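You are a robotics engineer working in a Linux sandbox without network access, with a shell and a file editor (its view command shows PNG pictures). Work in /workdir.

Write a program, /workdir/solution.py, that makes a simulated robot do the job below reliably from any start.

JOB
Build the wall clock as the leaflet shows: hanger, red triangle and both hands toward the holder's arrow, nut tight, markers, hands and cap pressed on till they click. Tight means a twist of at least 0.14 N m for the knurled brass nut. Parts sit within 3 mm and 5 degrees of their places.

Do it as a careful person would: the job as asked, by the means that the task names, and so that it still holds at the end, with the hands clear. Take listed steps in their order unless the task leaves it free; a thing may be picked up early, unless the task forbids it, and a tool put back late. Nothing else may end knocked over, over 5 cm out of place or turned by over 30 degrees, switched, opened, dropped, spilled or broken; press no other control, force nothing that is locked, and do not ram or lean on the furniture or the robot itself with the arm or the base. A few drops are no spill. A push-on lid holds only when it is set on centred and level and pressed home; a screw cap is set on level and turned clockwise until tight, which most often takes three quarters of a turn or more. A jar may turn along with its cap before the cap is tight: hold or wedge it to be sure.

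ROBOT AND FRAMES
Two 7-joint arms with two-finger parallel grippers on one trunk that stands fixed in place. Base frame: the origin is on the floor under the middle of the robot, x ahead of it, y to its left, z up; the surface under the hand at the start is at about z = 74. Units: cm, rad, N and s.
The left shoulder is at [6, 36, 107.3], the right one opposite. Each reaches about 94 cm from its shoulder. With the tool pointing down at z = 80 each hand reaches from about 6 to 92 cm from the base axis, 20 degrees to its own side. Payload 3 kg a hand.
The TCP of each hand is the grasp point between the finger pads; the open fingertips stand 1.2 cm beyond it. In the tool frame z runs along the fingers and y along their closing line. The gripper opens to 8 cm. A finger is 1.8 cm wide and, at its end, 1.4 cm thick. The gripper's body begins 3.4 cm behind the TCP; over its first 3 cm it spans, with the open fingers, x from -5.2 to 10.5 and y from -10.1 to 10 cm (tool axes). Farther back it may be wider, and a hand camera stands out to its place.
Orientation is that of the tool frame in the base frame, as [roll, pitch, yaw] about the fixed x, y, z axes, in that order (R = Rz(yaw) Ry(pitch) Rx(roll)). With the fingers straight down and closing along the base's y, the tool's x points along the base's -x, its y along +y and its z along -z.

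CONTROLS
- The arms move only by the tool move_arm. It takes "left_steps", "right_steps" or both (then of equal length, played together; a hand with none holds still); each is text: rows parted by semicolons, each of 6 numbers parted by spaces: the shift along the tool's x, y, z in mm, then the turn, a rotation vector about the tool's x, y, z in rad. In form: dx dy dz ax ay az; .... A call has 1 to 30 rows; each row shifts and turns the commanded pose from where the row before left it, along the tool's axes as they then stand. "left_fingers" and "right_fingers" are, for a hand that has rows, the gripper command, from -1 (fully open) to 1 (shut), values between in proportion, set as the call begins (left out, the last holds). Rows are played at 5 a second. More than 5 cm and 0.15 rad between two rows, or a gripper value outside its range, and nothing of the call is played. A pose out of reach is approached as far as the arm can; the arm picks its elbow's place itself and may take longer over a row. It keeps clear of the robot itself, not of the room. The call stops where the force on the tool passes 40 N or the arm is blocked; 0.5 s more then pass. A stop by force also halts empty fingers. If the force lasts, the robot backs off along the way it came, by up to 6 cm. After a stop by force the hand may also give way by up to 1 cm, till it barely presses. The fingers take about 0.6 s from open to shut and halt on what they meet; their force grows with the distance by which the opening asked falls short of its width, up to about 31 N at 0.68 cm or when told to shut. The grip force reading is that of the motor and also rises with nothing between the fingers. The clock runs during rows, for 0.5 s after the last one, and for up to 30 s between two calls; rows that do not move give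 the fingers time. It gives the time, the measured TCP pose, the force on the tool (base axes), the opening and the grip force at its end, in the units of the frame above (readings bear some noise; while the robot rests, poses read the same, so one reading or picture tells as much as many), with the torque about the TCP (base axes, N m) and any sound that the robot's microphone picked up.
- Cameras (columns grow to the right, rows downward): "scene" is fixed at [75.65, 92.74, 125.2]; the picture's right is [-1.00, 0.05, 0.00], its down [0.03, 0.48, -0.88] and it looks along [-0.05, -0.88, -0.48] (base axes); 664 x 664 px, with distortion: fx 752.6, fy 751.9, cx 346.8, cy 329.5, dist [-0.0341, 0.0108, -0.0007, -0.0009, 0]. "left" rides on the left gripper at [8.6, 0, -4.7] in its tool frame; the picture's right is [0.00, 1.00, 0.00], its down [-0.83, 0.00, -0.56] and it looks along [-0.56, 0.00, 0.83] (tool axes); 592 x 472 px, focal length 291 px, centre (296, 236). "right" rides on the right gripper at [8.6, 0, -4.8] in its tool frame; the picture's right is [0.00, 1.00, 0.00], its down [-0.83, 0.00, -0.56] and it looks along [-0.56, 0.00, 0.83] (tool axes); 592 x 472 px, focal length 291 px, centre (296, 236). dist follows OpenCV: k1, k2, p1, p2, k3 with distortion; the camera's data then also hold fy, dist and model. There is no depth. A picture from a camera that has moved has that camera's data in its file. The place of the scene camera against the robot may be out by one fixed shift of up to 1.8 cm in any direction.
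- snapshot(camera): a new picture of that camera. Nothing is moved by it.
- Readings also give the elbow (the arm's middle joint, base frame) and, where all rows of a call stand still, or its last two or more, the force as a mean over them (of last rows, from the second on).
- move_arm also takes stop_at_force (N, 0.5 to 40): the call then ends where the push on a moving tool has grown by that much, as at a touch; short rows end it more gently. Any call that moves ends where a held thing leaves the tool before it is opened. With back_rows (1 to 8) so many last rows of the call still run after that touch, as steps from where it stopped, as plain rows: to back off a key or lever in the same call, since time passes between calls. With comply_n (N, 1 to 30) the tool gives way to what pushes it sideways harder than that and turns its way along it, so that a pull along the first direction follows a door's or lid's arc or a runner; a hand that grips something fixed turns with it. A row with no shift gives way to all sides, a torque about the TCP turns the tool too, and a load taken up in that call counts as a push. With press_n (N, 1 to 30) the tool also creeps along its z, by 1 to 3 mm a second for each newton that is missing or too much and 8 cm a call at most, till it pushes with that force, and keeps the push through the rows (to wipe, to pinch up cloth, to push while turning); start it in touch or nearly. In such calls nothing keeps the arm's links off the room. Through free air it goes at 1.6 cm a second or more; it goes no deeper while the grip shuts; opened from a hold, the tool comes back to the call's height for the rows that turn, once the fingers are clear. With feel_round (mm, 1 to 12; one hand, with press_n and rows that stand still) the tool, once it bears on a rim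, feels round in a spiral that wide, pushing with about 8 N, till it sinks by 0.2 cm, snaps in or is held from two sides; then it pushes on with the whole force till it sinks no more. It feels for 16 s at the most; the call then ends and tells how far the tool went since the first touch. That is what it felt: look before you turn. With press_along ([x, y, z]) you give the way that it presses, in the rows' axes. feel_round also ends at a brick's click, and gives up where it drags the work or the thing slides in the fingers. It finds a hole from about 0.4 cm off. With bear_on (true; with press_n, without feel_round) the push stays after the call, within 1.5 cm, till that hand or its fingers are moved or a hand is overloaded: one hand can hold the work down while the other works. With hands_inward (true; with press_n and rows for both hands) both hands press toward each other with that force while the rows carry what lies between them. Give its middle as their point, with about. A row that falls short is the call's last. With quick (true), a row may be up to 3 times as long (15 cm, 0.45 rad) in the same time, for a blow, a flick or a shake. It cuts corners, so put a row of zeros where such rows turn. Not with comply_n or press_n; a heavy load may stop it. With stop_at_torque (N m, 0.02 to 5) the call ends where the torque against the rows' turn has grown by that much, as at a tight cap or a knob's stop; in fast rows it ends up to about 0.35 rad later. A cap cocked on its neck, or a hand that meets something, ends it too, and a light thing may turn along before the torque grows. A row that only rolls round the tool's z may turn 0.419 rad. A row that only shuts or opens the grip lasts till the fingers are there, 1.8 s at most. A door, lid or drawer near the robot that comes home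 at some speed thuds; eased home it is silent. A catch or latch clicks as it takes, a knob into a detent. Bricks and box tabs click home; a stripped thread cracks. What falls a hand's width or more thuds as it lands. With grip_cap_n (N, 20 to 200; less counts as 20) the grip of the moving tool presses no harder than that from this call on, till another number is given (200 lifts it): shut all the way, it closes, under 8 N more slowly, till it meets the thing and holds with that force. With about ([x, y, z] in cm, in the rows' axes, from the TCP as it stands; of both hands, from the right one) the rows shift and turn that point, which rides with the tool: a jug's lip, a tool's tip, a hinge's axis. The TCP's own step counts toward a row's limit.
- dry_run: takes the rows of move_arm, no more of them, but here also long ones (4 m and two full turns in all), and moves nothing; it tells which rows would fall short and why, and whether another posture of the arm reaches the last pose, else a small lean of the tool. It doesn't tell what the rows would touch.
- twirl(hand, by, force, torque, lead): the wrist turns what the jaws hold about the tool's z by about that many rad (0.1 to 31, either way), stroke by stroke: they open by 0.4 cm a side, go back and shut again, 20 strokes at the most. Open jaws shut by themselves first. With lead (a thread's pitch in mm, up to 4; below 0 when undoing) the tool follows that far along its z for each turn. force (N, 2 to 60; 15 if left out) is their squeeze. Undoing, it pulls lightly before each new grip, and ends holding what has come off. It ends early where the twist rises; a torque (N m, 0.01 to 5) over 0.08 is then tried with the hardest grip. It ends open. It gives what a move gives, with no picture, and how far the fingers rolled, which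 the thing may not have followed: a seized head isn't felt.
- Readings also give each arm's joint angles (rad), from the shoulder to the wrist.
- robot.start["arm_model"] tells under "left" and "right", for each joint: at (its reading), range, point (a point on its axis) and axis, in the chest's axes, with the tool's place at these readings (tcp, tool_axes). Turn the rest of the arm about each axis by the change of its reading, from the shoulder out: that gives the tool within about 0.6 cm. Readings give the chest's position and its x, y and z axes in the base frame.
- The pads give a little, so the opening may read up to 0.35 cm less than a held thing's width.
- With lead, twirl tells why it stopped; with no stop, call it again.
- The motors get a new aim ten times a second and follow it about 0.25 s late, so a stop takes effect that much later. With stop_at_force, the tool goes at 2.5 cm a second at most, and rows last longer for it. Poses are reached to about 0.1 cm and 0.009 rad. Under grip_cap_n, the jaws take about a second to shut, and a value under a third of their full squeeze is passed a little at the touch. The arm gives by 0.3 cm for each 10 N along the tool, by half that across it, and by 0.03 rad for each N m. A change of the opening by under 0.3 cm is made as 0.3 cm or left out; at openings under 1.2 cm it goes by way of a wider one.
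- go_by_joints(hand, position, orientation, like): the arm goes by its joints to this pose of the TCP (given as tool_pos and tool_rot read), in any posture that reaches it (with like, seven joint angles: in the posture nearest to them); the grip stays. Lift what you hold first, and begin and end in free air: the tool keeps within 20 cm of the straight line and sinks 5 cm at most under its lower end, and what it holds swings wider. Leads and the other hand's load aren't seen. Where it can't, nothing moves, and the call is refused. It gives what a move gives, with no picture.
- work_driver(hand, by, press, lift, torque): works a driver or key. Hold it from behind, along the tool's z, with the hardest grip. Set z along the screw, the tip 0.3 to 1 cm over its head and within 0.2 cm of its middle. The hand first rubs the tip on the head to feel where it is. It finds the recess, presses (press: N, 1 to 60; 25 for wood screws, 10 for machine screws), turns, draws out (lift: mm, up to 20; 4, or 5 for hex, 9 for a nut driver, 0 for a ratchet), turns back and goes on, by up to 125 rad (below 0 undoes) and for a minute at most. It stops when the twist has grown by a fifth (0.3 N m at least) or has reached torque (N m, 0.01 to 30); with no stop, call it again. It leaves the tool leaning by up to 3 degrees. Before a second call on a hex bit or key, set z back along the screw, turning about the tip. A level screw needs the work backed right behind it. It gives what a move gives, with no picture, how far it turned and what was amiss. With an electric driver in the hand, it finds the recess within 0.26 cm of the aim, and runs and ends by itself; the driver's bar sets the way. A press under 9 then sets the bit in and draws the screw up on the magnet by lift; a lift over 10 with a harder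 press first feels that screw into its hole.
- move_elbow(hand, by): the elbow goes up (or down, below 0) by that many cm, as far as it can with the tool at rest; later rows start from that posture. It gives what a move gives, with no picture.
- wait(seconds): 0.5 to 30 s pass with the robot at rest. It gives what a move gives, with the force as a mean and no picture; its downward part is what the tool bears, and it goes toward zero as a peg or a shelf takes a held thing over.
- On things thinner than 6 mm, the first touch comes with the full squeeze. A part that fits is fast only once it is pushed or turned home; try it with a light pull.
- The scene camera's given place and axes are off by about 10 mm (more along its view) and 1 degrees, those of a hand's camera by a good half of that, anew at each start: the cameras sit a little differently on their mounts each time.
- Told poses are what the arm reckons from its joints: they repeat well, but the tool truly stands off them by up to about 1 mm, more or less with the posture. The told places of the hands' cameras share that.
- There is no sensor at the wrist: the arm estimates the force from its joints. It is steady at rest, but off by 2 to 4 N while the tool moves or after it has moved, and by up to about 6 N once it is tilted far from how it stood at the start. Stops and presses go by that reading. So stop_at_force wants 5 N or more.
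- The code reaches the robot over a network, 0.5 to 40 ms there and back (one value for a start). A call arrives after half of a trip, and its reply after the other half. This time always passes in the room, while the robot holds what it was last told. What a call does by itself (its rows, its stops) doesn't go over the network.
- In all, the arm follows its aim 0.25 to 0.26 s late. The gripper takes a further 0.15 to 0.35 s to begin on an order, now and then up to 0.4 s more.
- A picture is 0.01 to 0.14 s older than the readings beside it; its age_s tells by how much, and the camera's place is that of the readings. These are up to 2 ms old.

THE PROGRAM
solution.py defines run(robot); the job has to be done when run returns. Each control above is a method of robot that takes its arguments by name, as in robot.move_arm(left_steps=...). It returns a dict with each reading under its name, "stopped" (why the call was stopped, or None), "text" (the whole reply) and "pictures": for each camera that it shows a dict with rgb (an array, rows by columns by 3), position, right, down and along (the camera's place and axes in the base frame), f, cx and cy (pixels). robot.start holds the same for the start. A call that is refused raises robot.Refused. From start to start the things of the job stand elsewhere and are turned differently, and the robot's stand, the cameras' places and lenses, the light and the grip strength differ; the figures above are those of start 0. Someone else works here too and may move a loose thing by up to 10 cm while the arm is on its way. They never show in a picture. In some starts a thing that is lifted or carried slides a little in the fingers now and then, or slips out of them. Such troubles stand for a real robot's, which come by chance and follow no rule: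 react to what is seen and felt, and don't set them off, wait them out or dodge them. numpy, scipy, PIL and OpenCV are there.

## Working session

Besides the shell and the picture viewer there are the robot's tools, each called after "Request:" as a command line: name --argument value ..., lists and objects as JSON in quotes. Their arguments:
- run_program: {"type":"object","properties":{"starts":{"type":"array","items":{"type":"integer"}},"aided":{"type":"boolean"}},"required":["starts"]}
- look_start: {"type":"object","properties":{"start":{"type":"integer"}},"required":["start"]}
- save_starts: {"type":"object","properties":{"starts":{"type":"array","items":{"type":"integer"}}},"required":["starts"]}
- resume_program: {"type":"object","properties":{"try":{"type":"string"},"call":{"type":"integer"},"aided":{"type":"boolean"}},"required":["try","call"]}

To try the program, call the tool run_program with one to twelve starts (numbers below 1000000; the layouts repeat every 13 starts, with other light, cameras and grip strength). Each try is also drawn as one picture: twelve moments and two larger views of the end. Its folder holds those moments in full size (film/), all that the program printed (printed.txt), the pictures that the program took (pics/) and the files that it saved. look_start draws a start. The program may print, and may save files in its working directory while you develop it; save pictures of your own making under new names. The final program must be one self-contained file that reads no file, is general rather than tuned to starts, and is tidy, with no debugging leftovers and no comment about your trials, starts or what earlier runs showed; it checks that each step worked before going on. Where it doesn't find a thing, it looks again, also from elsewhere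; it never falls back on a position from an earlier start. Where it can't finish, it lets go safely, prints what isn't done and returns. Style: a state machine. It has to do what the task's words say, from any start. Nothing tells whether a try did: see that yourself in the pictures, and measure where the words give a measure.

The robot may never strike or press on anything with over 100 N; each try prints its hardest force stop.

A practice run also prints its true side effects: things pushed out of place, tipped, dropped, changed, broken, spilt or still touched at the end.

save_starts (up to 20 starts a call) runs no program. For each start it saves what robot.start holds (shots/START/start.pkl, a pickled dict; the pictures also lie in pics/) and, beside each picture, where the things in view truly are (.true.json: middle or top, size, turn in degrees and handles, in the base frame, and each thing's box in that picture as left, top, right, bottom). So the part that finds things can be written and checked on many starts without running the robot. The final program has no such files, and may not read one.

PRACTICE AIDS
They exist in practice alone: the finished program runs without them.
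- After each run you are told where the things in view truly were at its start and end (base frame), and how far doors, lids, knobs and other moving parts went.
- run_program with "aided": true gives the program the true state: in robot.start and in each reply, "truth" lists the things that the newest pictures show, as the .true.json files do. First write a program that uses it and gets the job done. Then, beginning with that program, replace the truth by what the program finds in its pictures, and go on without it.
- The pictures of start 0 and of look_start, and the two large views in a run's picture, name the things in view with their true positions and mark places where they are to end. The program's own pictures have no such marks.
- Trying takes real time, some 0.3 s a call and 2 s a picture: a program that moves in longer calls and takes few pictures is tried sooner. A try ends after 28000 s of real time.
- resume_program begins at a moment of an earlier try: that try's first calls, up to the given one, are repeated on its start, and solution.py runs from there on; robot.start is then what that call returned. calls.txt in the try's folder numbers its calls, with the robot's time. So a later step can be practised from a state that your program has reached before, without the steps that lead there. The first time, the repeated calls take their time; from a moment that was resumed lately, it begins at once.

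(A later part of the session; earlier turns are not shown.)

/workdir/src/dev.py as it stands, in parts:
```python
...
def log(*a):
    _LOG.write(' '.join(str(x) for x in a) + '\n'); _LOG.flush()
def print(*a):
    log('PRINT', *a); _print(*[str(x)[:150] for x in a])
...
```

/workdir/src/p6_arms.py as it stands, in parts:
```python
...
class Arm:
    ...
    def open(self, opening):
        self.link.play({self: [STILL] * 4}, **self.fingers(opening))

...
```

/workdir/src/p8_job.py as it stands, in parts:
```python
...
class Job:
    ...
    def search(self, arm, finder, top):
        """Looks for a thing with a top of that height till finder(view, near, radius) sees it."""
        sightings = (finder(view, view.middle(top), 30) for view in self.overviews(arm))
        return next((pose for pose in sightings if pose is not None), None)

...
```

```bash
cd /workdir && sed -n 331,620p src/p8*.py; cat src/dev.py; cat tmp/drop.py; cat mk.py
```

```text
    def fit_part(self):
        """Lowers the part.  Where it catches, one with a bore feels round; another is tried beside the spot."""
        step, part, hold, arm = self.step, self.step.part, self.hold, self.hold.arm
        idle, self.link.sounds = arm.load, ""
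        goal, enough = part.sink
        bored = not (part.pin or part.body)
        for k, aside in enumerate(PECKS[:4] if bored else POCKET_PECKS if part.body else PECKS):
            if k and bored:
                arm.feel(0.25, 8)
            elif k:
                hold.sag(np.clip(self.above_seat() - part.entry, 0, 0.5))
                arm.rise(0.4)
                self.take_aim(self.above_seat() - 0.1, aside)
            if self.above_seat() >= enough:
                arm.sink(self.above_seat() - goal)
            if self.above_seat() < max(enough, goal + 0.2):
                break
        else:
            raise Trouble(f"the {part.name} does not go on")
        if part.clicks and part.blade and not self.link.clicked():
            hold.look(arm.look())
            if abs(wrap(hold.pose[5] - self.bench.seat(part)[5])) > 0.04:
                raise Trouble(f"the {part.name} has turned in the fingers")
        if part.clicks:
            arm.press(idle, 26)
        step.clicked = self.link.clicked()
        arm.ease(idle)
        hold.release()
        self.hold = None
        arm.rise(part.entry + 2.5)
        return State.CHECK_MOVEMENT if part is MOVEMENT else State.CHECK_PART

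    def check_part(self):
        step, part, bench, arm = self.step, self.step.part, self.bench, self.grasp.hold.arm
        view = arm.look()
        bench.sight(view)
        pose = find_on_seat([view], part, bench.seat(part, step.hole))
        if pose is None:
            views = list(self.views_of(arm, bench.seat(part, step.hole), 17))
            bench.sight(views[0])
            pose = find_on_seat(views, part, bench.seat(part, step.hole), anyhow=True)
        seat = bench.seat(part, step.hole)
        if pose is None:
            step.hints = (seat, *step.hints[:1])
            raise Trouble(f"the {part.name} is not on its seat")
        if not step.clicked and (part.clicks or pose[2] - seat[2] > part.resting + 0.45 or tilt_of(pose) > 0.2):
            step.askew = pose
            raise Trouble(f"the {part.name} is not down on its seat")
        if part.blade and abs(wrap(pose[5] - bench.holder[5])) > np.radians(5):
            self.faults.append(f"the {part.name} toward the arrow: it has clicked on askew")
        if bench.dial_on:
            bench.fitted.append((part, step.hole))
        if part.pin and not step.clicked:
            self.unpressed.append((part, step.hole))
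        return State.NEXT_STEP

    def check_movement(self):
        seat = self.bench.seat(MOVEMENT)
        views = list(self.views_of(self.grasp.hold.arm, seat, 21))
        pose, support = fit(views, IN_POCKET, seat, (0.3, 0.3, 0.3, 0.05, 0.05, 0.1), ROUGH)
        if support < 0.5 or gap(pose, seat) > 0.3 or pose[2] > seat[2] + 0.3 or tilt_of(pose) > 0.06:
            self.step.hints = (seat, *self.step.hints[:1])
            raise Trouble("the movement is not down in its pocket")
        self.bench.movement = level((*pose[:2], POCKET_FLOOR), pose[5])
        return State.NEXT_STEP

    def lay_down(self):
        """Lays the held part on the table, to take it anew."""
        hold, room = self.hold, self.bench.room()
        hand = resting_place(room, hold)
        hold.arm.go(*low_route(room, hold, moved(hand, up=1.5)), step=2.5, rest=2)
        hold.arm.sink(1.55)
        self.step.hints = (hold.pose, *self.step.hints[:1])
        hold.release()
        self.hold = None
        hold.arm.rise(4)
        self.step.troubles += 1
        return self.again()

    def press_markers(self):
        """Presses the markers home with a fingertip, each till it clicks."""
        arm, bench = self.left.alone(), self.bench
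        arm.travel(arm.viewpoint(bench.dial, 20, arm.outward(bench.dial), 0.35), opening=0, grip_cap_n=FULL_GRIP)
        if not bench.sight(arm.look()):
            raise Trouble("the dial is not on its seat")
        while self.unpressed:
            part, hole = self.unpressed[0]
            seat = bench.seat(part, hole)
            touch = hand_pose(seat[:3] + (part.height + tip_depth(0)) * UP, arm.outward(seat))
            arm.travel(moved(touch, up=1.2), above=9.3)
            idle, self.link.sounds = arm.load, ""
            arm.sink(1.9, 8)
            if abs(arm.pose[2] - touch[2]) > 0.45:
                bench.fitted.remove(self.unpressed.pop(0))
                self.step.troubles += 1
                self.steps.insert(0, Step(part.name, State.FIND_PART, part, hints=(seat,)))
                raise Trouble("it is not down in its hole")
            clicked = arm.press(idle, 28)
            arm.rise(1.5)
            if not clicked and self.step.troubles % 3 < 2:    # silent under three such pushes, it was home before
                raise Trouble("a marker did not click")
            self.step.troubles += not clicked
            self.unpressed.pop(0)
        return State.NEXT_STEP

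    # ------------------------------------------------------------------------------ the dial

    def reach_under_rim(self, arm, cradle, slack, up=0.0):
        hand, bench = cradle.pose(arm, slack, up), self.bench
        arm.travel(moved(hand, up=5), above=9.5, opening=cradle.OPENINGS[arm.side])
        if gap(sight_dial(arm, bench.dial), bench.dial) > 1.2:
            raise Trouble("the dial is no longer where it was")
        arm.approach(hand, 0.5)

    def lift_dial(self):
        left, right, bench = self.left, self.right, self.bench
        if bench.dial_on:
            return State.CHECK_DIAL
        self.survey_dial()
        left.go(left.viewpoint(moved(bench.dial, (-3, 0, 0)), 24, np.pi / 2))
        bench.dial = sight_dial(left, bench.dial)
        push, cradle = dial_grasp(self.arms, bench.dial, bench.dial_turn())
        self.reach_under_rim(right.alone(), cradle, 0 if push.any() else 2, -0.3)
        if push.any():
            toward = push / np.linalg.norm(push)
            start = left.wound(hand_pose(bench.dial[:3] - 11.5 * toward, bearing(toward)))
            left.travel(moved(start, up=4), above=9.5, opening=4)
            left.approach(start, 0.5)
            left.go(moved(start, push + 1.33 * toward), step=0.25)
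            left.go(moved(start, push), step=1)
            bench.dial = moved(bench.dial, push)
        self.reach_under_rim(left, cradle, 2, -0.3)
        dial = cradle.look(bench.dial)
        cradle.middle, bench.dial = dial[:3], level(dial, dial[5])
        self.cradle, self.first_cradle = cradle, copy(cradle)
        cradle.move(cradle.poses(up=-0.3), step=0.4)
        return State.SEAT_DIAL

    def shift_dial(self, shift, line, lean=Cradle.LEAN, **options):
        bench, cradle = self.bench, self.cradle
        bench.dial = level(bench.dial[:3] + shift, bench.dial[5] + line - cradle.line)
        cradle.sweep(cradle.middle + shift, line, lean, **options)

    def raise_dial(self):
        cradle = self.cradle
        self.shift_dial((DIAL_STAND + 3 - cradle.middle[2]) * UP, cradle.line, cradle.lean, step=0.5)

    def seat_dial(self):
        """Threads the dial onto the shaft, looking at it before each of the shaft's steps."""
        bench, cradle = self.bench, self.cradle
        self.raise_dial()
        if cradle.look(bench.dial)[2] < bench.dial[2] - 1:
            raise Trouble("the dial did not come up")
        self.shift_dial(np.r_[(bench.movement - bench.dial)[:2], 0], np.clip(cradle.line + bench.dial_turn(), *SEATED_LINES))
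        for underside in (SHAFT_TIP + 0.8, SHAFT_TIP + 0.3, SHAFT_SLEEVE + 0.3, SHAFT_BRASS + 0.3, SHAFT_BRASS - 0.8):
            bench.dial = seen = cradle.look(bench.dial)
            cradle.seesaw += 0.6 * DIAL_RADIUS * thing_axes(seen)[:, 2] @ heading(cradle.line)
            self.shift_dial(bench.movement[:3] + underside * UP - on(seen, -DIAL_THICK * UP),
                            np.clip(cradle.line + bench.dial_turn(), *SEATED_LINES), step=0.3, stop_at_force=14)
        if cradle.look(bench.dial)[2] > bench.dial[2] + 0.4:
            raise Trouble("the dial has caught on the shaft")
        bench.dial[2], bench.dial_on, self.cradle = DIAL_SEAT, True, None
        cradle.set_down(DIAL_SEAT)
        cradle.leave()
        return State.CHECK_DIAL

    def put_back_dial(self):
        cradle, first = self.cradle, self.first_cradle
        self.raise_dial()
        self.shift_dial(np.r_[(first.middle - cradle.middle)[:2], 0], first.line, first.lean)
        self.bench.dial[2], self.cradle = DIAL_STAND, None
        cradle.set_down(DIAL_STAND)
        cradle.leave()
        return self.again()

    def check_dial(self):
        arm, bench = self.left.alone(), self.bench
        arm.travel(arm.viewpoint(bench.dial, 20, arm.pose[3], 0.2))
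        dial, support = fit([arm.look()], dial_shape(), bench.dial, (0.5, 0.5, 0.5, 0.05, 0.05, 0.2), (12,) + ROUGH)
        if support < 0.45 or dial[2] > DIAL_SEAT + 0.3 or gap(dial, bench.movement) > 0.4:
            raise Trouble("the dial is not down on the shaft")
        bench.dial = level((*dial[:2], DIAL_SEAT), dial[5])
        return State.NEXT_STEP if abs(bench.dial_turn()) < 0.025 else State.TURN_DIAL

    def turn_dial(self):
        """Turns the dial on the shaft, stroke by stroke, till its triangle points at the arrow."""
        bench, cradle = self.bench, Cradle(self.arms, self.bench.dial, SEATED_LINES.mean(), touch=Cradle.RAMP)
        for arm in self.arms:
            self.reach_under_rim(arm, cradle, 1.5)
        for _ in range(22):
            bench.dial[5] = cradle.look(bench.dial)[5]
            turn = np.clip(bench.dial_turn(), -np.ptp(SEATED_LINES), np.ptp(SEATED_LINES))
            if abs(turn) < 0.014:
                cradle.leave()
                return State.CHECK_DIAL
            cradle.line = SEATED_LINES.mean() - turn / 2
            cradle.move(cradle.poses(1.2, 0.1), step=1)
            cradle.settle((0.1, 0), (0.1, 0.5))
            cradle.line += turn
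            bench.dial[5] += turn
            cradle.settle((0.1, 0.5))
            cradle.set_down(DIAL_SEAT)
        raise Trouble("the dial does not turn")

    # -------------------------------------------------------------------------------- the nut

    def reach_for_nut(self):
        """Brings the left hand over the nut; returns its pose round it, wound fully back."""
        arm, bench = self.left.alone(), self.bench
        azimuth = arm.outward(bench.dial) + 4.8
        arm.travel(hand_pose(bench.dial[:3] + 6.5 * UP, azimuth), opening=3.2)
        if not bench.sight(arm.look()):
            raise Trouble("the dial is not on its seat")
        return hand_pose(bench.dial[:3] + (0.4 + tip_depth(0)) * UP, azimuth)

    def take_nut(self, hand, force):
        arm = self.left
        arm.twist(arm.pose[3] - hand[3], 0.41)
        arm.approach(hand, 0.6)
        arm.grip(force)
        if not 1.7 < arm.opening < 2.4:
            raise Trouble("the nut is not between the fingers")

    def run_down_nut(self):
        """Spins the nut down the thread till about a turn is left."""
        arm, hand = self.left, self.reach_for_nut()
        while self.nut_turned < FREE_THREAD:
            self.take_nut(hand, SOFT_GRIP)
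            arm.twist(NUT_STROKE, 0.3)
            arm.open(3.2)
            self.nut_turned += NUT_STROKE
        arm.rise(5)
        return State.NEXT_STEP

    def tighten_nut(self):
        """Turns the nut on till it has twice resisted hard enough to pry the jaws apart."""
        arm, hand, pried = self.left, self.reach_for_nut(), 0
        for _ in range(8):
            if pried < 2:
                self.take_nut(hand, WRENCH_GRIP)
                pried += self.wrench(arm)
                arm.open(3.2)
        arm.rise(5)
        if pried < 2 or not self.bench.sight(arm.look()):
            raise Trouble("the nut does not come tight")
        if abs(wrap(self.bench.dial[5] - self.bench.holder[5] + POCKET_PLAY)) > 0.047:
            self.take_nut(hand - [0, 0, 0, 2.5, 0, 0], FULL_GRIP)
            arm.twist(-2.5, 0.2)
            self.steps.insert(0, Step("aligning the dial", State.CHECK_DIAL))
            self.steps[1].troubles += 3
            raise Trouble("it has turned along with the nut")
        return State.NEXT_STEP

    def wrench(self, arm):
        """One stroke.  To pry the jaws off the nut's flats takes more than 0.14 N m, even with a weak grip."""
        least = arm.opening
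        for _ in range(int(NUT_STROKE / 0.14)):
            arm.twist(0.14, 0.14)
            least = min(least, arm.opening)
            if least < NUT_FLATS and arm.opening > least + 0.05:
                return True
        return False

    def inspect(self):
        """Looks over the finished clock."""
        bench = self.bench
        views = list(self.views_of(self.arms[self.step.troubles % 2], bench.dial, 22))
        if not bench.sight(views[0]) or abs(wrap(bench.dial[5] - bench.holder[5])) > np.radians(5):
            raise Trouble("the dial does not point at the arrow")
        for part, hole in bench.fitted:
            if (part.pin or part is CAP) and find_on_seat(views, part, bench.seat(part, hole)) is None:
                raise Trouble(f"a {part.name} is not in its place")
        minute, support = fit(views, MINUTE.shape, bench.seat(MINUTE), (0.05, 0.05, 0.15, 0.02, 0.02, 0.1))
        if support < 0.35 or abs(wrap(minute[5] - bench.holder[5])) > np.radians(5):
            raise Trouble("the minute hand does not point at the arrow")
        return State.NEXT_STEP


def run(robot):
    Job(robot).run()


# ============================================================ development harness
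import pickle, base64, traceback, sys
np.set_printoptions(precision=2, suppress=True, linewidth=200)
_LOG = open('log.txt', 'w')
_N = {'calls': 0, 'pics': 0, 'truth': None}
_print = print
_SEEN = {}
VERBOSE = False
def HOOK(job, name): return None
def log(*a):
    _LOG.write(' '.join(str(x) for x in a) + '\n'); _LOG.flush()
def print(*a):
    log('PRINT', *a); _print(*[str(x)[:150] for x in a])
def _deg(p): return np.r_[p[:3], np.degrees(p[3:])]
class _Robot:
    def __init__(s, r): s.r = r; s.start = r.start; s.Refused = r.Refused; s.last = r.start
    def move_arm(s, **k):
        r = s.r.move_arm(**k); _N['calls'] += 1; s.last = r
        o = {a: (np.round(b, 2) if not isinstance(b, str) else b) for a, b in k.items() if not a.endswith('steps') and a != 'press_along'}
        for h in ('left', 'right'):
            if h + '_steps' in k:
                log('   #%d' % _N['calls'], h[0], k[h + '_steps'].count(';') + 1, np.array(r[h + '_tool_pos']) - 74 * UP, 'F', np.array(r[h + '_wrist_force']), 'tz', r[h + '_wrist_torque'][2], 'op', r[h + '_opening'], r[h + '_grasp_force'],
                    *['%s=%s' % (a.replace('_fingers', ''), b) for a, b in o.items()], *(['STOP ' + r['stopped'][:130]] if r['stopped'] else []), *(['HEARD ' + str(r['heard'])] if r.get('heard') else []),
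                    *[str(v) for a, v in r.items() if 'first touch' in a], *(['Q', np.round(r[h + '_joint angles'], 1)] if abs(r[h + '_joint angles'][2]) > 1 or 'short' in r['text'] else []), *['SHORT ' + l[:110] for l in r['text'].split('\n') if 'short' in l][:1])
        return r
    def snapshot(s, **k):
        r = s.r.snapshot(**k); _N['calls'] += 1; _N['truth'] = r.get('truth'); return r
    def __getattr__(s, n):
        def f(**k):
            _N['calls'] += 1
            try: r = getattr(s.r, n)(**k)
            except s.Refused as e: log('   REFUSED', n, str(e)[:200]); raise
            log('   #%d' % _N['calls'], n, r['text'][:170] if n == 'dry_run' else (r['stopped'], k['hand'], np.round(r[k['hand'] + '_joint angles'], 1))); return r
        return f
_follow = Link.follow
def follow(self, paths, *a, **k):
    r = _follow(self, paths, *a, **k)
    if len(paths) == 1 and k.get('step', 9) < 0.9:
        for arm, ps in paths.items(): log('      err', _deg(arm.pose - ps[-1]))
    return r
Link.follow = follow
_look = Arm.look
def look(self):
    v = _look(self); _N['pics'] += 1; v.n = _N['pics']
    d = dict(v.__dict__); d['rgb'] = np.round(v.rgb * v.white).astype(np.uint8); d['truth'] = _N['truth']; d.pop('free')
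    ok, d['rgb'] = cv2.imencode('.png', d['rgb'][..., ::-1])
    pickle.dump(d, open('v%03d.pkl' % v.n, 'wb'))
    log('   LOOK v%03d' % v.n, self.side, _deg(v.hand))
    for t in _N['truth'] or []:
        L = _SEEN.setdefault(t['name'], [])
        if not any(np.linalg.norm(np.subtract(c, t['centre'])) < 0.6 for c in L):
            if v.n > 23 or L and 'marker' not in t['name']: log('   MOVED', t['name'], t['centre'], t['yaw'], t['tilt'])
            L.append(t['centre'])
    return v
Arm.look = look
_fit = fit
_FITS = []
def fit(views, shape, pose, spread, *a, **k):
    p, s = _fit(views, shape, pose, spread, *a, **k)
    who = sys._getframe(1).f_code.co_name
    _FITS.append(([v.n for v in views], who, shape.__dict__, p))
    t = ''
    if _N['truth']:
        T = min(_N['truth'], key=lambda t: gap(t['centre'], p))
        if gap(T['centre'], p) < 1.5: t = 'T %s %s %s %s' % (T['name'].split()[-1], T['centre'], T['yaw'], T['tilt'])
    if who != 'measure':
        log('   FIT', who, [v.n for v in views], _deg(p), 'd', _deg(p - pose), '%.2f' % s, t)
    return p, s
def _T(p):
    if not _N['truth']: return ''
    T = min(_N['truth'], key=lambda t: gap(t['centre'], p))
    return 'T %s %s %s %s' % (T['name'].split()[-1], T['centre'], T['yaw'], T['tilt']) if gap(T['centre'], p) < 2.5 else ''
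_measure = measure
def measure(views, part, pose):
    p, s = _measure(views, part, pose); log('   MEAS', [v.n for v in views], _deg(p), 'd', _deg(p - pose), '%.2f' % s, _T(p)); return p, s
_scan = scan
def scan(views, part, poses, radius):
    p, s = _scan(views, part, poses, radius); who = sys._getframe(1).f_code.co_name
    if who != 'find_stock' and (radius < 3 or s > 0.15): log('   SCAN', who, [v.n for v in views], _deg(p), '%.2f' % s, _T(p))
    return p, s
_choose = choose_grasp
def choose_grasp(room, arms, part, pose, seats, tried):
    import time; t = time.process_time()
    g = _choose(room, arms, part, pose, seats, tried)
    if g is None: log('   GRASP none'); return g
    log('   GRASP', g.hold.arm.side, _deg(g.hand), 'lean after %.2f' % g.hold.lean, 'w', g.hold.width, g.opening, g.way, 'cpu %.1f' % (time.process_time() - t)); return g
_cal = calibrate
def calibrate(*a):
    m, h, s = _cal(*a); log('   CAL', _deg(m), _deg(h), '%.2f' % s); return m, h, s
def _wrap(name):
    f = getattr(Job, name)
    def g(self):
        log('STATE', name, self.step.name, 'call', _N['calls'], 't', self.link.reply['t'])
        r, rep = self.link.robot, self.link.reply
        self.link.robot = None; self.link.reply = {k: v for k, v in rep.items() if k not in ('pictures', 'truth', 'arm_model')}
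        import io
        class P(pickle.Pickler):
            def persistent_id(s, o):
                if isinstance(o, (Part, Tray)): return ('part', o.name)
                if isinstance(o, State): return ('state', o.name)
                if isinstance(o, type) and o.__name__ in ('Job', 'Arm', 'Link', 'Hold', 'Step', 'Bench', 'Cradle', 'Grasp'): return ('cls', o.__name__)
        b = io.BytesIO()
        try:
            P(b).dump((name, dict(_N, truth=None), self)); open('state%04d.pkl' % _N['calls'], 'wb').write(b.getvalue())
        except Exception as e: log('nopickle', e)
        self.link.robot, self.link.reply = r, rep
        if STOP and STOP in name + ' ' + self.step.name: return State.DONE
        return HOOK(self, name) or f(self)
    setattr(Job, name, g)
for _s in State:
    if _s.value not in ('done', 'next_step'): _wrap(_s.value)
def run(robot):
    import io
    r = _Robot(robot)
    try:
        if RESUME:
            class U(pickle.Unpickler):
                def persistent_load(s, i):
                    if i[0] == 'part': return [p for p in globals().values() if isinstance(p, (Part, Tray)) and p.name == i[1]][0]
                    return State[i[1]] if i[0] == 'state' else globals()[i[1]]
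            name, n, job = U(io.BytesIO(base64.b64decode(RESUME))).load()
            _N.update(n); fresh = Job(r)
            for k, v in fresh.__dict__.items(): job.__dict__.setdefault(k, v)
            job.link.robot = r; job.run(State(name))
        else: Job(r).run()
    except Exception:
        log(traceback.format_exc()); _print(traceback.format_exc()[-600:])
    pickle.dump(_FITS, open('fits.pkl', 'wb'))
_DROPS = {'movement': 1, 'red spacer': 1, 'washer': 1, 'nut': 1, 'gold marker': 2, 'white marker': 3, 'hour hand': 1, 'minute hand': 1, 'cap': 1}
def HOOK(job, name):
    step = job.step
    if name == 'carry_part' and not getattr(step, 'dropped', 0):
        step.dropped = 1
        done = job.__dict__.setdefault('drops', {})
        if done.get(step.name, 0) >= _DROPS[step.name]: return None
        done[step.name] = done.get(step.name, 0) + 1
        rng = np.random.default_rng(int(abs(job.link.reply['t'] * 100)))
        hold, room = job.hold, job.bench.room()
        for hole, hand in islice(placements(room, hold, job.seats()), 1):
            step.hole, step.azimuth = hole, hand[3]
            way = low_route(room, hold, job.aim(step.part.entry + 2))
            k = rng.integers(2, len(way))
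            hold.arm.go(*way[:k], step=2.5, rest=0)
            log('PRINT INJECT', step.name, k, len(way), _deg(hold.pose))
            hold.arm.open(hold.width + 1.0)
            raise Trouble('injected drop')
    if name == 'recover' and step.troubles > PATIENCE and step.part in (GOLD, WHITE, HOUR, MINUTE):
        log('PRINT SKIPPED', step.name)
        for arm in job.arms: arm.withdraw()
        job.hold = None
        return State.DONE
import sys,glob,base64
# mk.py [final] [stop=..] [resume=runs/x/state0123.pkl]
A=dict(a.split('=') if '=' in a else (a,1) for a in sys.argv[1:])
s=''.join(open(f).read() for f in sorted(glob.glob('/workdir/src/p*.py')))
if 'final' not in A:
    r=base64.b64encode(open(A['resume'],'rb').read()) if 'resume' in A else None
    s+='\nSTOP=%r\nRESUME=%r\n'%(A.get('stop'),r)+open('/workdir/src/dev.py').read()
    if 'extra' in A: s+=open(A['extra']).read()
compile(s,'solution','exec'); open('/workdir/solution.py','w').write(s); print(len(s.split('\n')),'lines')
```

```bash
cd /workdir && cat tmp/h.py tmp/ed.py tmp/cv.py tmp/st.sh tmp/lg.sh; ls runs | tail -20; python - <<'E'
import re,glob,numpy as np
R=[]
for f in glob.glob('runs/037*/log.txt')+glob.glob('runs/043*/log.txt'):
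    for l in open(f):
        m=re.search(r'FIT sight \[(\d+)\] \[(.*?)\] d \[(.*?)\] ([\d.]+)',l)
        if m:
            d=np.array(m[3].split(),float); R.append((np.hypot(d[0],d[1]),float(m[4]),f[5:16],m[1],m[2]))
R.sort(reverse=True)
print(len(R))
for r in R[:25]: print('%.2f %.2f'%r[:2],*r[2:])
E
```

```text
import glob,pickle,sys,time,types
import numpy as np, cv2
np.set_printoptions(precision=3,suppress=True,linewidth=170)
NF=globals().get('NF',9)
SRC=''.join(open(f).read() for f in sorted(glob.glob('/workdir/src/p*.py'))[:NF])
exec(compile(SRC,'clock','exec'))
def old(f,white=None,mount=np.zeros(6)):
    d=pickle.load(open(f,'rb')); h=d['cam']; L=d['last']
    if white is None: white=table_colour(d['pic']['rgb'])
    v=View(d['pic'],None,L[h+'_opening'],white,mount); v.truth={t['name']:t for t in d.get('truth',[])}; v.white=white; v.d=d
    return v
def draw(v,items,crop=None,S=2,mask=False,gain=1.):
    im=np.clip(v.rgb*130*gain,0,255)
    if mask: im=im*(0.6+.4*v.free[...,None])+[0,60,0]*(1-v.free[...,None])
    im=cv2.resize(im.astype(np.uint8),None,fx=S,fy=S,interpolation=cv2.INTER_CUBIC)
    for sh,p in items:
        _,px,_=visible_outline(v,sh,p)
        for q in px: cv2.circle(im,tuple(np.round(((q+.5)*S-.5)*4).astype(int)),4,(0,255,0),-1,cv2.LINE_AA,2)
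    if crop is not None:
        c=(v.project(crop[0][:3])*S).astype(int); r=int(crop[1]*S); im=cv2.copyMakeBorder(im,2000,2000,2000,2000,0)[2000+c[1]-r:2000+c[1]+r,2000+c[0]-r:2000+c[0]+r]
    return im
def save(ims,cols,f='/workdir/tmp/a.png'):
    H=max(i.shape[0] for i in ims);W=max(i.shape[1] for i in ims); rows=(len(ims)+cols-1)//cols
    M=np.zeros((rows*H,cols*W,3),np.uint8)
    for k,i in enumerate(ims): M[k//cols*H:k//cols*H+i.shape[0],k%cols*W:k%cols*W+i.shape[1]]=i
    cv2.imwrite(f,M[...,::-1])
def rdir(run):
    a=str(run).split('.'); return sorted(glob.glob('/workdir/runs/%03d_%s'%(int(a[0]),'start'+a[1] if a[1:] else '*')))[0]
def ld(run,n):
    d=pickle.load(open(rdir(run)+'/v%03d.pkl'%n,'rb'))
    v=View.__new__(View); v.__dict__.update(d); v.rgb=cv2.imdecode(d['rgb'],1)[...,::-1].astype(np.float32)/v.white; v.offset=(v.told_eye-v.hand[:3])@hand_axes(*v.hand[3:]); v.free=v._beside_fingers(); return v
def fits(run):
    out=[]
    for ns,who,sd,p in pickle.load(open(rdir(run)+'/fits.pkl','rb')):
        s=Shape(); s.__dict__.update(sd); out.append((ns,who,s,p))
    return out
def deg(p): return np.r_[p[:3],np.degrees(p[3:])]
def pfit(views,make,par,pose,spread,pspread,reach=(3,2,1.5,1.5),frozen=False):
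    """fit shape parameters as well"""
    par=np.array(par,float); pose=np.array(pose,float); sp=np.r_[spread,pspread]; lo=sp>0; x0=np.r_[pose,par]; x=x0.copy()
    for r in reach:
        S=[]; sh=make(*x[6:])
        for v in views:
            axes=thing_axes(x[:6]); eye=(v.eye-x[:3])@axes
            pts,tan=sh.outline(eye); px,n=v.across(on(x[:6],pts),tan@axes.T); ok=v.sees(px)
            e,f=v.edges(px,n,r,sh.tint); S.append((v,eye,ok&f,e,n,len(pts)))
        def res(c):
            x[lo]=x0[lo]+c*sp[lo]; sh=make(*x[6:]); o=[]
            for v,eye,ok,e,n,L in S:
                pts,_=sh.outline(eye)
                o.append(((v.project(on(x[:6],pts))-e)*n).sum(1)[ok] if len(pts)==L else np.zeros(ok.sum()))
            return np.r_[softened(np.concatenate(o),0.7),c]
        R=least_squares(res,(x-x0)[lo]/sp[lo]); m=res(R.x)
    return x[:6],x[6:],np.sqrt((m**2).mean()),len(m)
def state(run,call=None,view=None):
    """the pickled job at a call (or the last one before a view was taken)"""
    import io,re
    if view is not None:
        for l in open(rdir(run)+'/log.txt'):
            m=re.match(r'STATE.* call (\d+)',l)
            if m: call=int(m[1])
            if 'LOOK v%03d'%view in l: break
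    class U(pickle.Unpickler):
        def persistent_load(s,i):
            if i[0]=='part': return [p for p in globals().values() if isinstance(p,(Part,Tray)) and p.name==i[1]][0]
            return State[i[1]] if i[0]=='state' else globals()[i[1]]
    return U(open(rdir(run)+'/state%04d.pkl'%call,'rb')).load()[2]
def sub(f,a,b,n=1):
    import glob
    f=glob.glob('/workdir/src/'+f+'*.py')[0]
    s=open(f).read(); assert a in s,(f,a); open(f,'w').write(s.replace(a,b) if n==0 else s.replace(a,b,n))
def between(f,a,b,new):
    import glob
    f=glob.glob('/workdir/src/'+f+'*.py')[0]
    s=open(f).read(); i=s.index(a); j=s.index(b,i+1) if b else len(s); open(f,'w').write(s[:i]+new+s[j:])
# cv.py run cols S r x y z views... : crops about a place, with the last fit overlaid unless suffix n
exec(open('/workdir/tmp/h.py').read())
run,cols,S,r=sys.argv[1],int(sys.argv[2]),float(sys.argv[3]),int(sys.argv[4]); P=np.array(sys.argv[5:8],float)
try: F=fits(run)
except Exception: F=[]
ims=[]
for a in sys.argv[8:]:
    n=int(a.rstrip('nm')); v=ld(run,n)
    it=[(s,p) for ns,who,s,p in F if n in ns][-1:]
    ims.append(draw(v,[] if a[-1] in 'nm' else it,crop=(P,r) if r else None,S=S,mask=a[-1]=='m'))
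save(ims,cols)
#!/bin/bash
# st.sh run  : states and prints of a run
for d in /workdir/runs/$1*; do echo "== $d $(grep STATE $d/log.txt | tail -1)"; grep -n "PRINT\|Error\|SHORT\|thud\|left the" $d/log.txt | cut -c1-${2:-170}; done
#!/bin/bash
# lg.sh dir from to : condensed log
sed -n "$2,$3p" /workdir/runs/$1/log.txt | grep -v "^      err\|LOOK\|SCAN find_stray \[[0-9]*\] \|FIT sight\|FIT find_board\|dry_run" | cut -c1-${4:-190}
034_start16
035_start13
035_start20
035_start22
036_start13
037_start13
037_start15
037_start20
037_start23
037_start24
038_start20
039_start20
040_start23
041_start23
042_start23
043_start13
043_start17
043_start20
043_start22
043_start25
487
0.47 0.56 043_start13 49 72.99 15.08  0.9   0.    0.    0.45
0.42 0.50 043_start13 48 73.45 14.98  0.9   0.    0.    0.77
0.19 0.34 043_start22 53 73.31 15.15  0.9   0.    0.   -0.17
0.17 0.99 037_start24 86 73.03 14.96  4.35 -0.02 -0.05 -3.08
0.17 0.97 037_start20 106 73.   14.83  4.33 -0.   -0.09 -1.01
0.16 0.86 037_start15 189 73.02 15.05  4.39 -0.06  0.12 -0.45
0.15 0.84 037_start13 160 72.98 14.89  4.39 -0.04  0.02 -0.62
0.15 0.98 043_start17 103 72.97 14.81  4.36  0.04  0.08 -2.79
0.15 0.97 037_start20 107 72.86 14.9   4.34 -0.09 -0.14 -2.8 
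0.15 0.87 037_start15 184 73.01 14.9   4.39 -0.07  0.14 -0.49
0.12 0.97 043_start20 120 72.84 14.75  4.34 -0.03 -0.09  0.45
0.11 0.85 037_start23 37 72.96 15.01  0.9   0.    0.   -0.11
0.11 0.99 043_start22 113 73.07 15.06  4.38  0.03 -0.06 -1.34
0.11 0.93 043_start22 169 73.14 14.93  4.39  0.08 -0.07 -1.45
0.10 0.87 043_start22 302 73.07 15.01  4.33  0.05 -0.02  0.15
0.10 0.81 037_start20 111 72.97 14.93  4.34 -0.02  0.07 -2.91
0.10 0.83 043_start22 394 73.18 15.06  4.43  0.13 -0.1   0.54
0.10 0.80 043_start22 175 73.1  15.03  4.36  0.08 -0.   -1.36
0.10 0.86 037_start13 87 73.1  15.01  4.37  0.01  0.03 -2.09
0.09 0.89 037_start23 115 72.97 14.96  4.36 -0.01  0.05 -0.35
0.09 0.87 043_start22 400 73.18 15.06  4.38  0.12 -0.11  0.52
0.09 0.81 043_start22 260 73.06 15.02  4.39  0.02 -0.13 -0.75
0.09 0.73 037_start23 130 72.91 15.03  4.36 -0.02 -0.06 -0.37
0.09 0.91 043_start22 397 73.12 15.11  4.39  0.1  -0.08  0.43
0.09 0.69 043_start22 279 73.15 15.    4.38  0.3  -0.04 -0.89
```

```bash
cd /workdir && grep -n "PRINT\|MOVED\|GRASP" runs/043_start22/log.txt | sed -n '/INJECT minute/,$p' | cut -c1-170 | head -50; grep -n "MEAS" runs/043_start22/log.txt | tail -32 | cut -c1-150
```

```text
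2259:PRINT INJECT minute hand 17 22 [ 73.42   8.12   8.56   0.07   0.1  -19.76]
2261:PRINT minute hand: injected drop
2288:   GRASP right [  73.43    3.14    1.6  -269.8    45.88   -0.28] lean after -0.77 w 1.4 2.7 [0. 0. 2.] cpu 0.4
2304:PRINT minute hand: the right arm was stopped: stopped in row 4 (right hand): the held thing left the tool; the commanded pose is now the measured one
2334:   GRASP none
2367:   GRASP none
2369:PRINT minute hand: the minute hand can't be reached
2394:   GRASP none
2427:   GRASP none
2460:   GRASP none
2528:   GRASP none
2561:   GRASP none
2596:   GRASP right [  73.44    3.12    1.6  -272.     45.85    2.79] lean after -0.77 w 1.4 2.7 [0. 0. 2.] cpu 0.5
2603:PRINT minute hand: the minute hand is no longer where it was
2636:   GRASP none
2684:   GRASP right [  73.43    3.12    1.6  -273.43   45.78    4.78] lean after -0.77 w 1.4 2.7 [0. 0. 2.] cpu 0.5
2695:PRINT minute hand: the right arm was stopped: stopped in row 5 (right hand): the force on the tool changed by as much as was asked; the commanded pose now lies on th
2727:   GRASP right [  74.68    5.47    5.91 -153.15  -30.91  -30.68] lean after 0.35 w 1.4 2.7 [0. 0. 2.] cpu 0.4
2742:PRINT minute hand: the minute hand is not in the fingers
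2773:   GRASP right [  75.68    5.73    6.05 -132.43  -34.8   -23.71] lean after 0.35 w 1.4 2.0 [0. 0. 2.] cpu 0.6
2787:PRINT minute hand: the minute hand is not in the fingers
2830:   GRASP right [  77.06    5.85    5.68 -104.32  -24.06   -1.14] lean after 0.63 w 1.4 2.7 [0. 0. 2.] cpu 0.5
2886:PRINT minute hand: the minute hand is not down on its seat
2891:   GRASP right [73.12 15.22  8.2  34.32 17.97 -0.75] lean after 0.35 w 1.4 2.7 [0. 0. 2.] cpu 0.5
2948:PRINT minute hand: the minute hand is not down on its seat
2950:PRINT SKIPPED minute hand
2953:PRINT not done: minute hand, cap, last inspection
2586:   MEAS [350, 351] [73.44  4.64  1.6  90.   -0.   -1.94] d [ 0.03  0.05  0.    0.    0.   -1.94] 0.67 
2589:   MEAS [350, 351] [ 72.54   3.01  -0.27  -6.94  23.18 101.55] d [-0.88 -0.52 -1.17 -6.94 23.18 -6.74] 0.55 
2592:   MEAS [350, 351] [ 73.42   3.52   1.7  178.7   21.11 -83.73] d [ 0.01 -0.02  0.    0.    0.   -0.47] 0.42 
2621:   MEAS [355, 356] [72.57  4.58  1.14 93.88  1.44 -1.09] d [-0.08  0.02 -0.46  3.88  1.44 -1.09] 0.84 
2628:   MEAS [357, 358] [ 74.53   9.01   5.   -11.75  89.23 -78.71] d [ 0.02 -0.04  0.    0.    0.    3.79] 0.66 T marker [73.2, 7.2, 78.5] -2.0 0
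2631:   MEAS [357, 358] [ 74.72   9.02   4.3    0.     0.   -85.5 ] d [ 0.05  0.    0.    0.    0.   -2.24] 0.37 T marker [73.2, 7.2, 78.5] -2.0 0
2634:   MEAS [357, 358] [  74.99    8.98    5.31  -59.38 -150.97 -140.52] d [   0.33   -0.05    0.21  119.49 -131.36 -236.78] 0.40 T marker [77.1, 8.3
2661:   MEAS [361, 362] [ 74.67   9.02   5.   -11.75  89.23 -79.08] d [-0.07 -0.03  0.    0.    0.    3.42] 0.60 T marker [73.2, 7.2, 78.5] -2.0 0
2664:   MEAS [361, 362] [  74.88    9.01    5.1  -178.87  -19.61   95.09] d [-0.   -0.01  0.    0.    0.   -1.16] 0.35 T marker [77.1, 8.3, 78.5] -71.
2667:   MEAS [361, 362] [ 74.86   9.     4.3    0.     0.   -82.71] d [-0.02 -0.02  0.    0.    0.    0.55] 0.37 T marker [77.1, 8.3, 78.5] -71.0 0
2674:   MEAS [363, 364] [ 73.43   4.64   1.6   90.    -0.   181.67] d [0.02 0.04 0.   0.   0.   1.67] 0.75 
2677:   MEAS [363, 364] [ 73.4    3.16   0.79  68.84 143.74 -36.82] d [  0.07  -0.58  -0.92  46.73 -34.84 -29.76] 0.58 
2680:   MEAS [363, 364] [ 73.59   3.11   0.03  -1.91 -13.91 110.39] d [  0.17  -0.53  -0.87  -1.91 -13.91   2.1 ] 0.57 
2717:   MEAS [371, 372] [ 74.94   5.96   4.3    0.     0.   149.98] d [-0.04 -0.08  0.    0.    0.    1.58] 0.48 T marker [73.2, 7.2, 78.5] -2.0 0
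2720:   MEAS [371, 372] [ 74.95   5.97   5.1   93.01 154.04 -29.25] d [-0.03 -0.07  0.    0.    0.    1.87] 0.48 T marker [73.2, 7.2, 78.5] -2.0 0
2723:   MEAS [371, 372] [ 75.31   6.61   4.97  51.44 -28.62 155.15] d [  0.05   0.14  -0.03 -26.5   16.38   5.15] 0.69 T marker [73.2, 7.2, 78.5] -2.0
2763:   MEAS [379, 380] [ 76.05   6.99   4.84  56.9  -16.72 171.04] d [  0.08  -0.34  -0.16 -32.33  -4.97  -1.46] 0.69 T marker [77.1, 8.3, 78.5] -71.
2766:   MEAS [379, 380] [ 75.86   6.27   4.3    0.     0.   -83.24] d [ 0.03 -0.08  0.    0.    0.    0.02] 0.38 T marker [77.1, 8.3, 78.5] -71.0 0
2769:   MEAS [379, 380] [  75.86    6.26    5.1  -178.87  -19.61   95.42] d [ 0.03 -0.01  0.    0.    0.   -0.83] 0.39 T marker [77.1, 8.3, 78.5] -71.
2804:   MEAS [385, 386] [ 73.64   3.13   1.6  -63.64 -63.64  44.58] d [-0.14 -0.    0.    0.    0.   -0.42] 0.52 
2807:   MEAS [385, 386] [73.38  3.17  0.9   0.    0.   57.27] d [-0.02 -0.06  0.    0.    0.    1.12] 0.52 
2810:   MEAS [385, 386] [ 72.91   3.18   1.7  140.19 112.81 -51.87] d [-0.03  0.04  0.    0.    0.   -0.69] 0.45 
2813:   MEAS [385, 386] [73.52  3.19  0.7  86.93 23.29 14.86] d [ 0.03 -0.09  0.    0.    0.   -0.14] 0.49 
2820:   MEAS [387, 388] [ 77.37   7.15   4.88  58.56 -13.79 160.55] d [ -0.    -0.3   -0.12 -30.67  -2.04 -11.95] 0.70 T marker [77.2, 8.3, 78.5] -70.
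2823:   MEAS [387, 388] [ 77.25   6.42   4.3    0.     0.   155.9 ] d [ 0.01 -0.05  0.    0.    0.   -0.52] 0.45 T marker [77.2, 8.3, 78.5] -70.0 0
2826:   MEAS [387, 388] [ 77.25   6.4    5.1   82.   160.17 -26.78] d [ 0.02 -0.07  0.    0.    0.    0.33] 0.44 T marker [77.2, 8.3, 78.5] -70.0 0
2850:   MEAS [391] [72.96 14.93  9.65 -0.12  0.1  -0.72] d [-0.06 -0.05  0.    0.    0.   -1.07] 0.66 T spacer [73.0, 15.0, 77.1] -75.0 0
2856:   MEAS [392] [73.06 15.05  8.21  0.08 -0.11  1.01] d [-0.01 -0.01  0.    0.    0.    0.29] 0.74 T dial [73.1, 15.0, 77.8] -88.0 0
2866:   MEAS [393] [72.99 15.1   6.29  0.1   0.61 -0.1 ] d [ 0.   -0.03  0.    0.    0.   -1.17] 0.64 T spacer [73.0, 15.1, 77.1] -76.0 0
2910:   MEAS [397] [73.21 15.14  9.77 -0.02  0.26 -0.52] d [ 0.    0.04  0.    0.    0.   -0.75] 0.68 T dial [73.1, 15.0, 77.8] -90.0 0
2916:   MEAS [398] [73.19 15.11  8.16 -0.02  0.26  0.12] d [0.   0.02 0.   0.   0.   0.18] 0.69 T dial [73.1, 15.0, 77.8] -90.0 0
2926:   MEAS [399] [73.14 15.16  6.63  0.36 -0.26  0.31] d [-0.02 -0.02  0.    0.    0.   -0.28] 0.64 T spacer [73.0, 14.9, 77.1] -76.0 0
```

```bash
cd /workdir && sed -n 2262,2345p runs/043_start22/log.txt | grep -v "^      err\|dry_run" | cut -c1-170; python tmp/cv.py 43.22 4 2 100 74 7 4 357n 358n 371n 372n 379n 380n 387n 388n
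```

```text
STATE recover minute hand call 1240 t 2242.4
   #1241 r 7 [72.29  7.57 17.39] F [ 0.4  0.9 -0.5] tz -0.26 op 2.39 0.0
STATE find_part minute hand call 1241 t 2244.4
   #1242 r 11 [ 61.39 -10.01  35.24] F [ 0.3  0.6 -1. ] tz -0.3 op 7.98 0.2 right=-1.0
   LOOK v305 right [61.44 -9.96 35.25  0.23 34.38 -0.09]
   FIT find_board [305] [ 77.79 -18.65   0.83   0.     0.    80.33] d [ 0.06 -0.03  0.03  0.    0.   -0.67] 1.00 
   FIT find_board [305] [ 61.17 -14.93   1.45   0.     0.   -88.31] d [ 0.05 -0.06  0.05  0.    0.    1.69] 1.00 
   #1244 go_by_joints (None, 'right', array([-0.5,  0.3,  0. ,  1.9, -0. ,  0.9, -3.1]))
   #1245 r 5 [ 58.88 -66.03  23.99] F [-0.8 -0.4 -1.3] tz -0.11 op 7.98 0.1
   #1246 l 18 [66.52 10.97 17.21] F [ 1.8 -0.6  0.2] tz -0.13 op 8.0 0.1 left=-1.0
   LOOK v306 left [ 66.52  10.97  17.24 -22.17  34.21  -0.02]
   #1248 l 6 [68.76  6.63 19.85] F [ 1.6 -0.8  0.7] tz -0.27 op 8.0 0.0 left=-1.0
   LOOK v307 left [ 68.76   6.63  19.88 -25.27  34.49   0.03]
   #1250 l 11 [77.52  4.59 19.66] F [-1.2  0.   1.3] tz -0.07 op 8.0 0.0 left=-1.0
   LOOK v308 left [77.52  4.59 19.69 -0.    0.11 -0.09]
   SCAN measure [307, 308] [73.53  4.6   1.6  90.   -0.   13.75] 0.35 
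   MEAS [307, 308] [73.43  4.66  1.6  90.   -0.    0.19] d [-0.01  0.06  0.    0.    0.    0.19] 0.79 T marker [73.0, 7.1, 78.5] -3.0 0
   SCAN examine [307, 308] [73.43  4.66  1.6  90.   -0.    0.19] 0.34 T marker [73.0, 7.1, 78.5] -3.0 0
   SCAN measure [307, 308] [ 73.38   3.2    0.9    2.93   6.22 164.44] 0.28 
   MEAS [307, 308] [ 73.42   3.18   0.9    0.     0.   132.06] d [-0.02  0.01  0.    0.    0.   -0.3 ] 0.49 
   SCAN examine [307, 308] [ 73.42   3.18   0.9    0.     0.   132.06] 0.24 
   SCAN measure [307, 308] [  73.5     3.19    1.67  -67.84 -144.27  -16.96] 0.27 
   MEAS [307, 308] [ 72.89   3.16   1.7  131.95 122.34 -46.13] d [ 0.02 -0.01  0.    0.    0.    1.03] 0.49 
   SCAN examine [307, 308] [ 72.89   3.16   1.7  131.95 122.34 -46.13] 0.21 
   #1252 l 21 [59.05 66.11 24.16] F [-0.7 -1.2  1.3] tz 0.01 op 8.0 0.0
   GRASP right [  73.43    3.14    1.6  -269.8    45.88   -0.28] lean after -0.77 w 1.4 2.7 [0. 0. 2.] cpu 0.4
STATE pick_part minute hand call 1253 t 2276.0
   #1254 r 30 [ 70.55 -10.29  11.94] F [ 0.6  0.3 -3.1] tz 0.02 op 2.71 0.0 right=0.32
   #1255 r 11 [73.4   3.03  6.77] F [ 1.5 -1.3 -1.5] tz 0.02 op 2.71 0.1 right=0.32
   LOOK v309 right [  73.45    3.08    6.78 -269.3    45.89   -0.66]
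   FIT pick_part [309] [ 73.46   4.56   1.6   90.    -0.   -10.54] d [  0.04  -0.1   -0.     0.     0.   -10.73] 0.73 
   #1257 r 5 [73.44  3.02  3.57] F [-0.2 -0.4 -3. ] tz 0.11 op 2.71 0.2
   LOOK v310 right [  73.49    3.07    3.58 -270.22   46.12   -0.09]
   FIT pick_part [309, 310] [ 73.46   4.55   1.59  90.    -0.   -20.78] d [ -0.01  -0.02  -0.     0.     0.   -10.24] 0.74 
   #1259 r 5 [73.42  3.03  2.01] F [ 0.1 -1.5 -4. ] tz 0.1 op 2.71 0.1 stop_at_force=12
   #1260 r 5 [73.42  3.01  1.84] F [ 0.4 -1.4 -3.1] tz 0.1 op 2.71 0.3 stop_at_force=5 STOP stopped in row 5 (right hand): the force on the tool changed by as much as was
   #1261 r 3 [73.44  3.03  1.96] F [ 1.  -0.9 -3.8] tz 0.11 op 2.71 0.1
   #1262 r 8 [73.03  3.04  1.94] F [-11.4  -4.    0.7] tz 0.08 op 0.94 23.0 grip_cap_n=200 right=1.0
   #1263 r 4 [73.56  3.15  4.13] F [ 1.1 -0.8 -2.3] tz 0.05 op 0.0 17.3 STOP stopped in row 4 (right hand): the held thing left the tool; the commanded pose is now the me
PRINT minute hand: the right arm was stopped: stopped in row 4 (right hand): the held thing left the tool; the commanded pose is now the measured one
STATE recover minute hand call 1263 t 2295.8
   #1264 r 7 [73.48  0.63 10.59] F [-0.2 -1.1 -3.2] tz -0.18 op 0.0 17.2
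STATE find_part minute hand call 1264 t 2297.7
   #1265 r 30 [64.73 -7.21 28.44] F [ 0.7  0.9 -1.6] tz -0.35 op 7.98 0.0 right=-1.0
   #1266 r 14 [ 61.47 -10.14  35.28] F [ 0.4  0.7 -0.6] tz -0.27 op 7.98 0.0 right=-1.0
   LOOK v311 right [ 61.52 -10.09  35.29  -0.23  34.66   0.32]
   FIT find_board [311] [ 77.8  -18.66   0.83   0.     0.    80.32] d [ 0.08 -0.06  0.03  0.    0.   -0.68] 1.00 
   FIT find_board [311] [ 61.19 -14.93   1.44   0.     0.   -88.29] d [ 0.08 -0.08  0.04  0.    0.    1.71] 1.00 
   #1268 go_by_joints (None, 'right', array([-0.5,  0.3,  0. ,  2. , -0. ,  0.9, -3.1]))
   #1269 r 5 [ 58.98 -65.97  24.03] F [0.7 2.  0. ] tz -0.15 op 7.98 0.0
   #1270 l 19 [66.73  7.77 17.32] F [0.9 0.9 0.5] tz -0.19 op 8.0 0.2 left=-1.0
   LOOK v312 left [ 66.73   7.77  17.35 -24.98  34.38   0.02]
   #1272 l 5 [67.85  5.19 15.39] F [ 1.6 -0.3  0.7] tz -0.23 op 8.0 0.1 left=-1.0
   LOOK v313 left [ 67.85   5.19  15.42 -26.47  34.38  -0.02]
   #1274 l 11 [76.56  3.12 15.48] F [0.  1.4 1. ] tz -0.14 op 8.0 0.1 left=-1.0
   LOOK v314 left [76.56  3.12 15.51  0.11  0.23 -0.09]
   #1276 l 10 [70.15 10.74 19.85] F [1.2 0.2 0.2] tz -0.28 op 8.0 0.0 left=-1.0
   LOOK v315 left [ 70.15  10.74  19.88 -21.72  33.98   0.09]
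   #1278 l 26 [72.01 13.19 19.72] F [-0.3  0.7 -0.4] tz -0.12 op 8.0 0.0 left=-1.0
   LOOK v316 left [ 72.01  13.19  19.75 119.92  -0.17   0.21]
   SCAN measure [315, 316] [ 74.13   8.95   5.05 -68.18  66.73 -22.55] 0.54 T marker [73.0, 7.1, 78.5] -3.0 0
   MEAS [315, 316] [ 74.06   8.98   4.94 -62.36  69.53 -50.11] d [ 0.02  0.03 -0.06  1.28  5.89 -5.11] 0.78 T marker [73.0, 7.1, 78.5] -3.0 0
   SCAN examine [315, 316] [ 74.06   8.98   4.94 -62.36  69.53 -50.11] 0.50 T marker [73.0, 7.1, 78.5] -3.0 0
   SCAN measure [315, 316] [ 74.49   9.32   4.3    0.     0.   -55.19] 0.31 
   MEAS [315, 316] [ 74.49   9.31   4.3    0.     0.   -52.74] d [-0.   -0.01  0.    0.    0.    2.45] 0.43 
   SCAN examine [315, 316] [ 74.49   9.31   4.3    0.     0.   -52.74] 0.26 
   SCAN measure [315, 316] [  74.19    9.77    5.09  -61.69 -154.33 -167.92] 0.31 
   MEAS [315, 316] [  74.25    9.81    5.1  -148.59 -101.48  122.27] d [ 0.   -0.01  0.    0.    0.   -2.06] 0.44 
   SCAN examine [315, 316] [  74.16    9.81    5.1  -148.59 -101.48  122.27] 0.29 
   GRASP none
STATE drag_part minute hand call 1279 t 2335.4
   #1281 l 25 [74.39  9.13  8.2 ] F [ 0.4 -0.2  0.7] tz -0.01 op 0.0 0.0 left=1.0 grip_cap_n=20
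   #1282 l 16 [74.35  9.15  6.92] F [1.  1.7 1.6] tz 0.02 op 0.0 0.0 stop_at_force=5 STOP stopped in row 14 (left hand): the force on the tool changed by as much as was a
   #1283 l 9 [73.33 10.8   6.88] F [-1.6 -2.6  4.5] tz -0.11 op 0.05 1.3 press_n=5
   #1284 l 4 [73.32 10.94 10.55] F [ 2.1 -0.3  0.6] tz -0.15 op 0.0 0.1
   #1285 l 4 [73.31 10.93 10.56] F [ 2.1 -0.3  0.7] tz -0.15 op 2.0 0.0 left=0.5
STATE find_part minute hand call 1285 t 2355.3
   #1286 l 20 [58.98 65.94 24.08] F [-1.1  0.   0.5] tz -0.06 op 2.0 0.1
```

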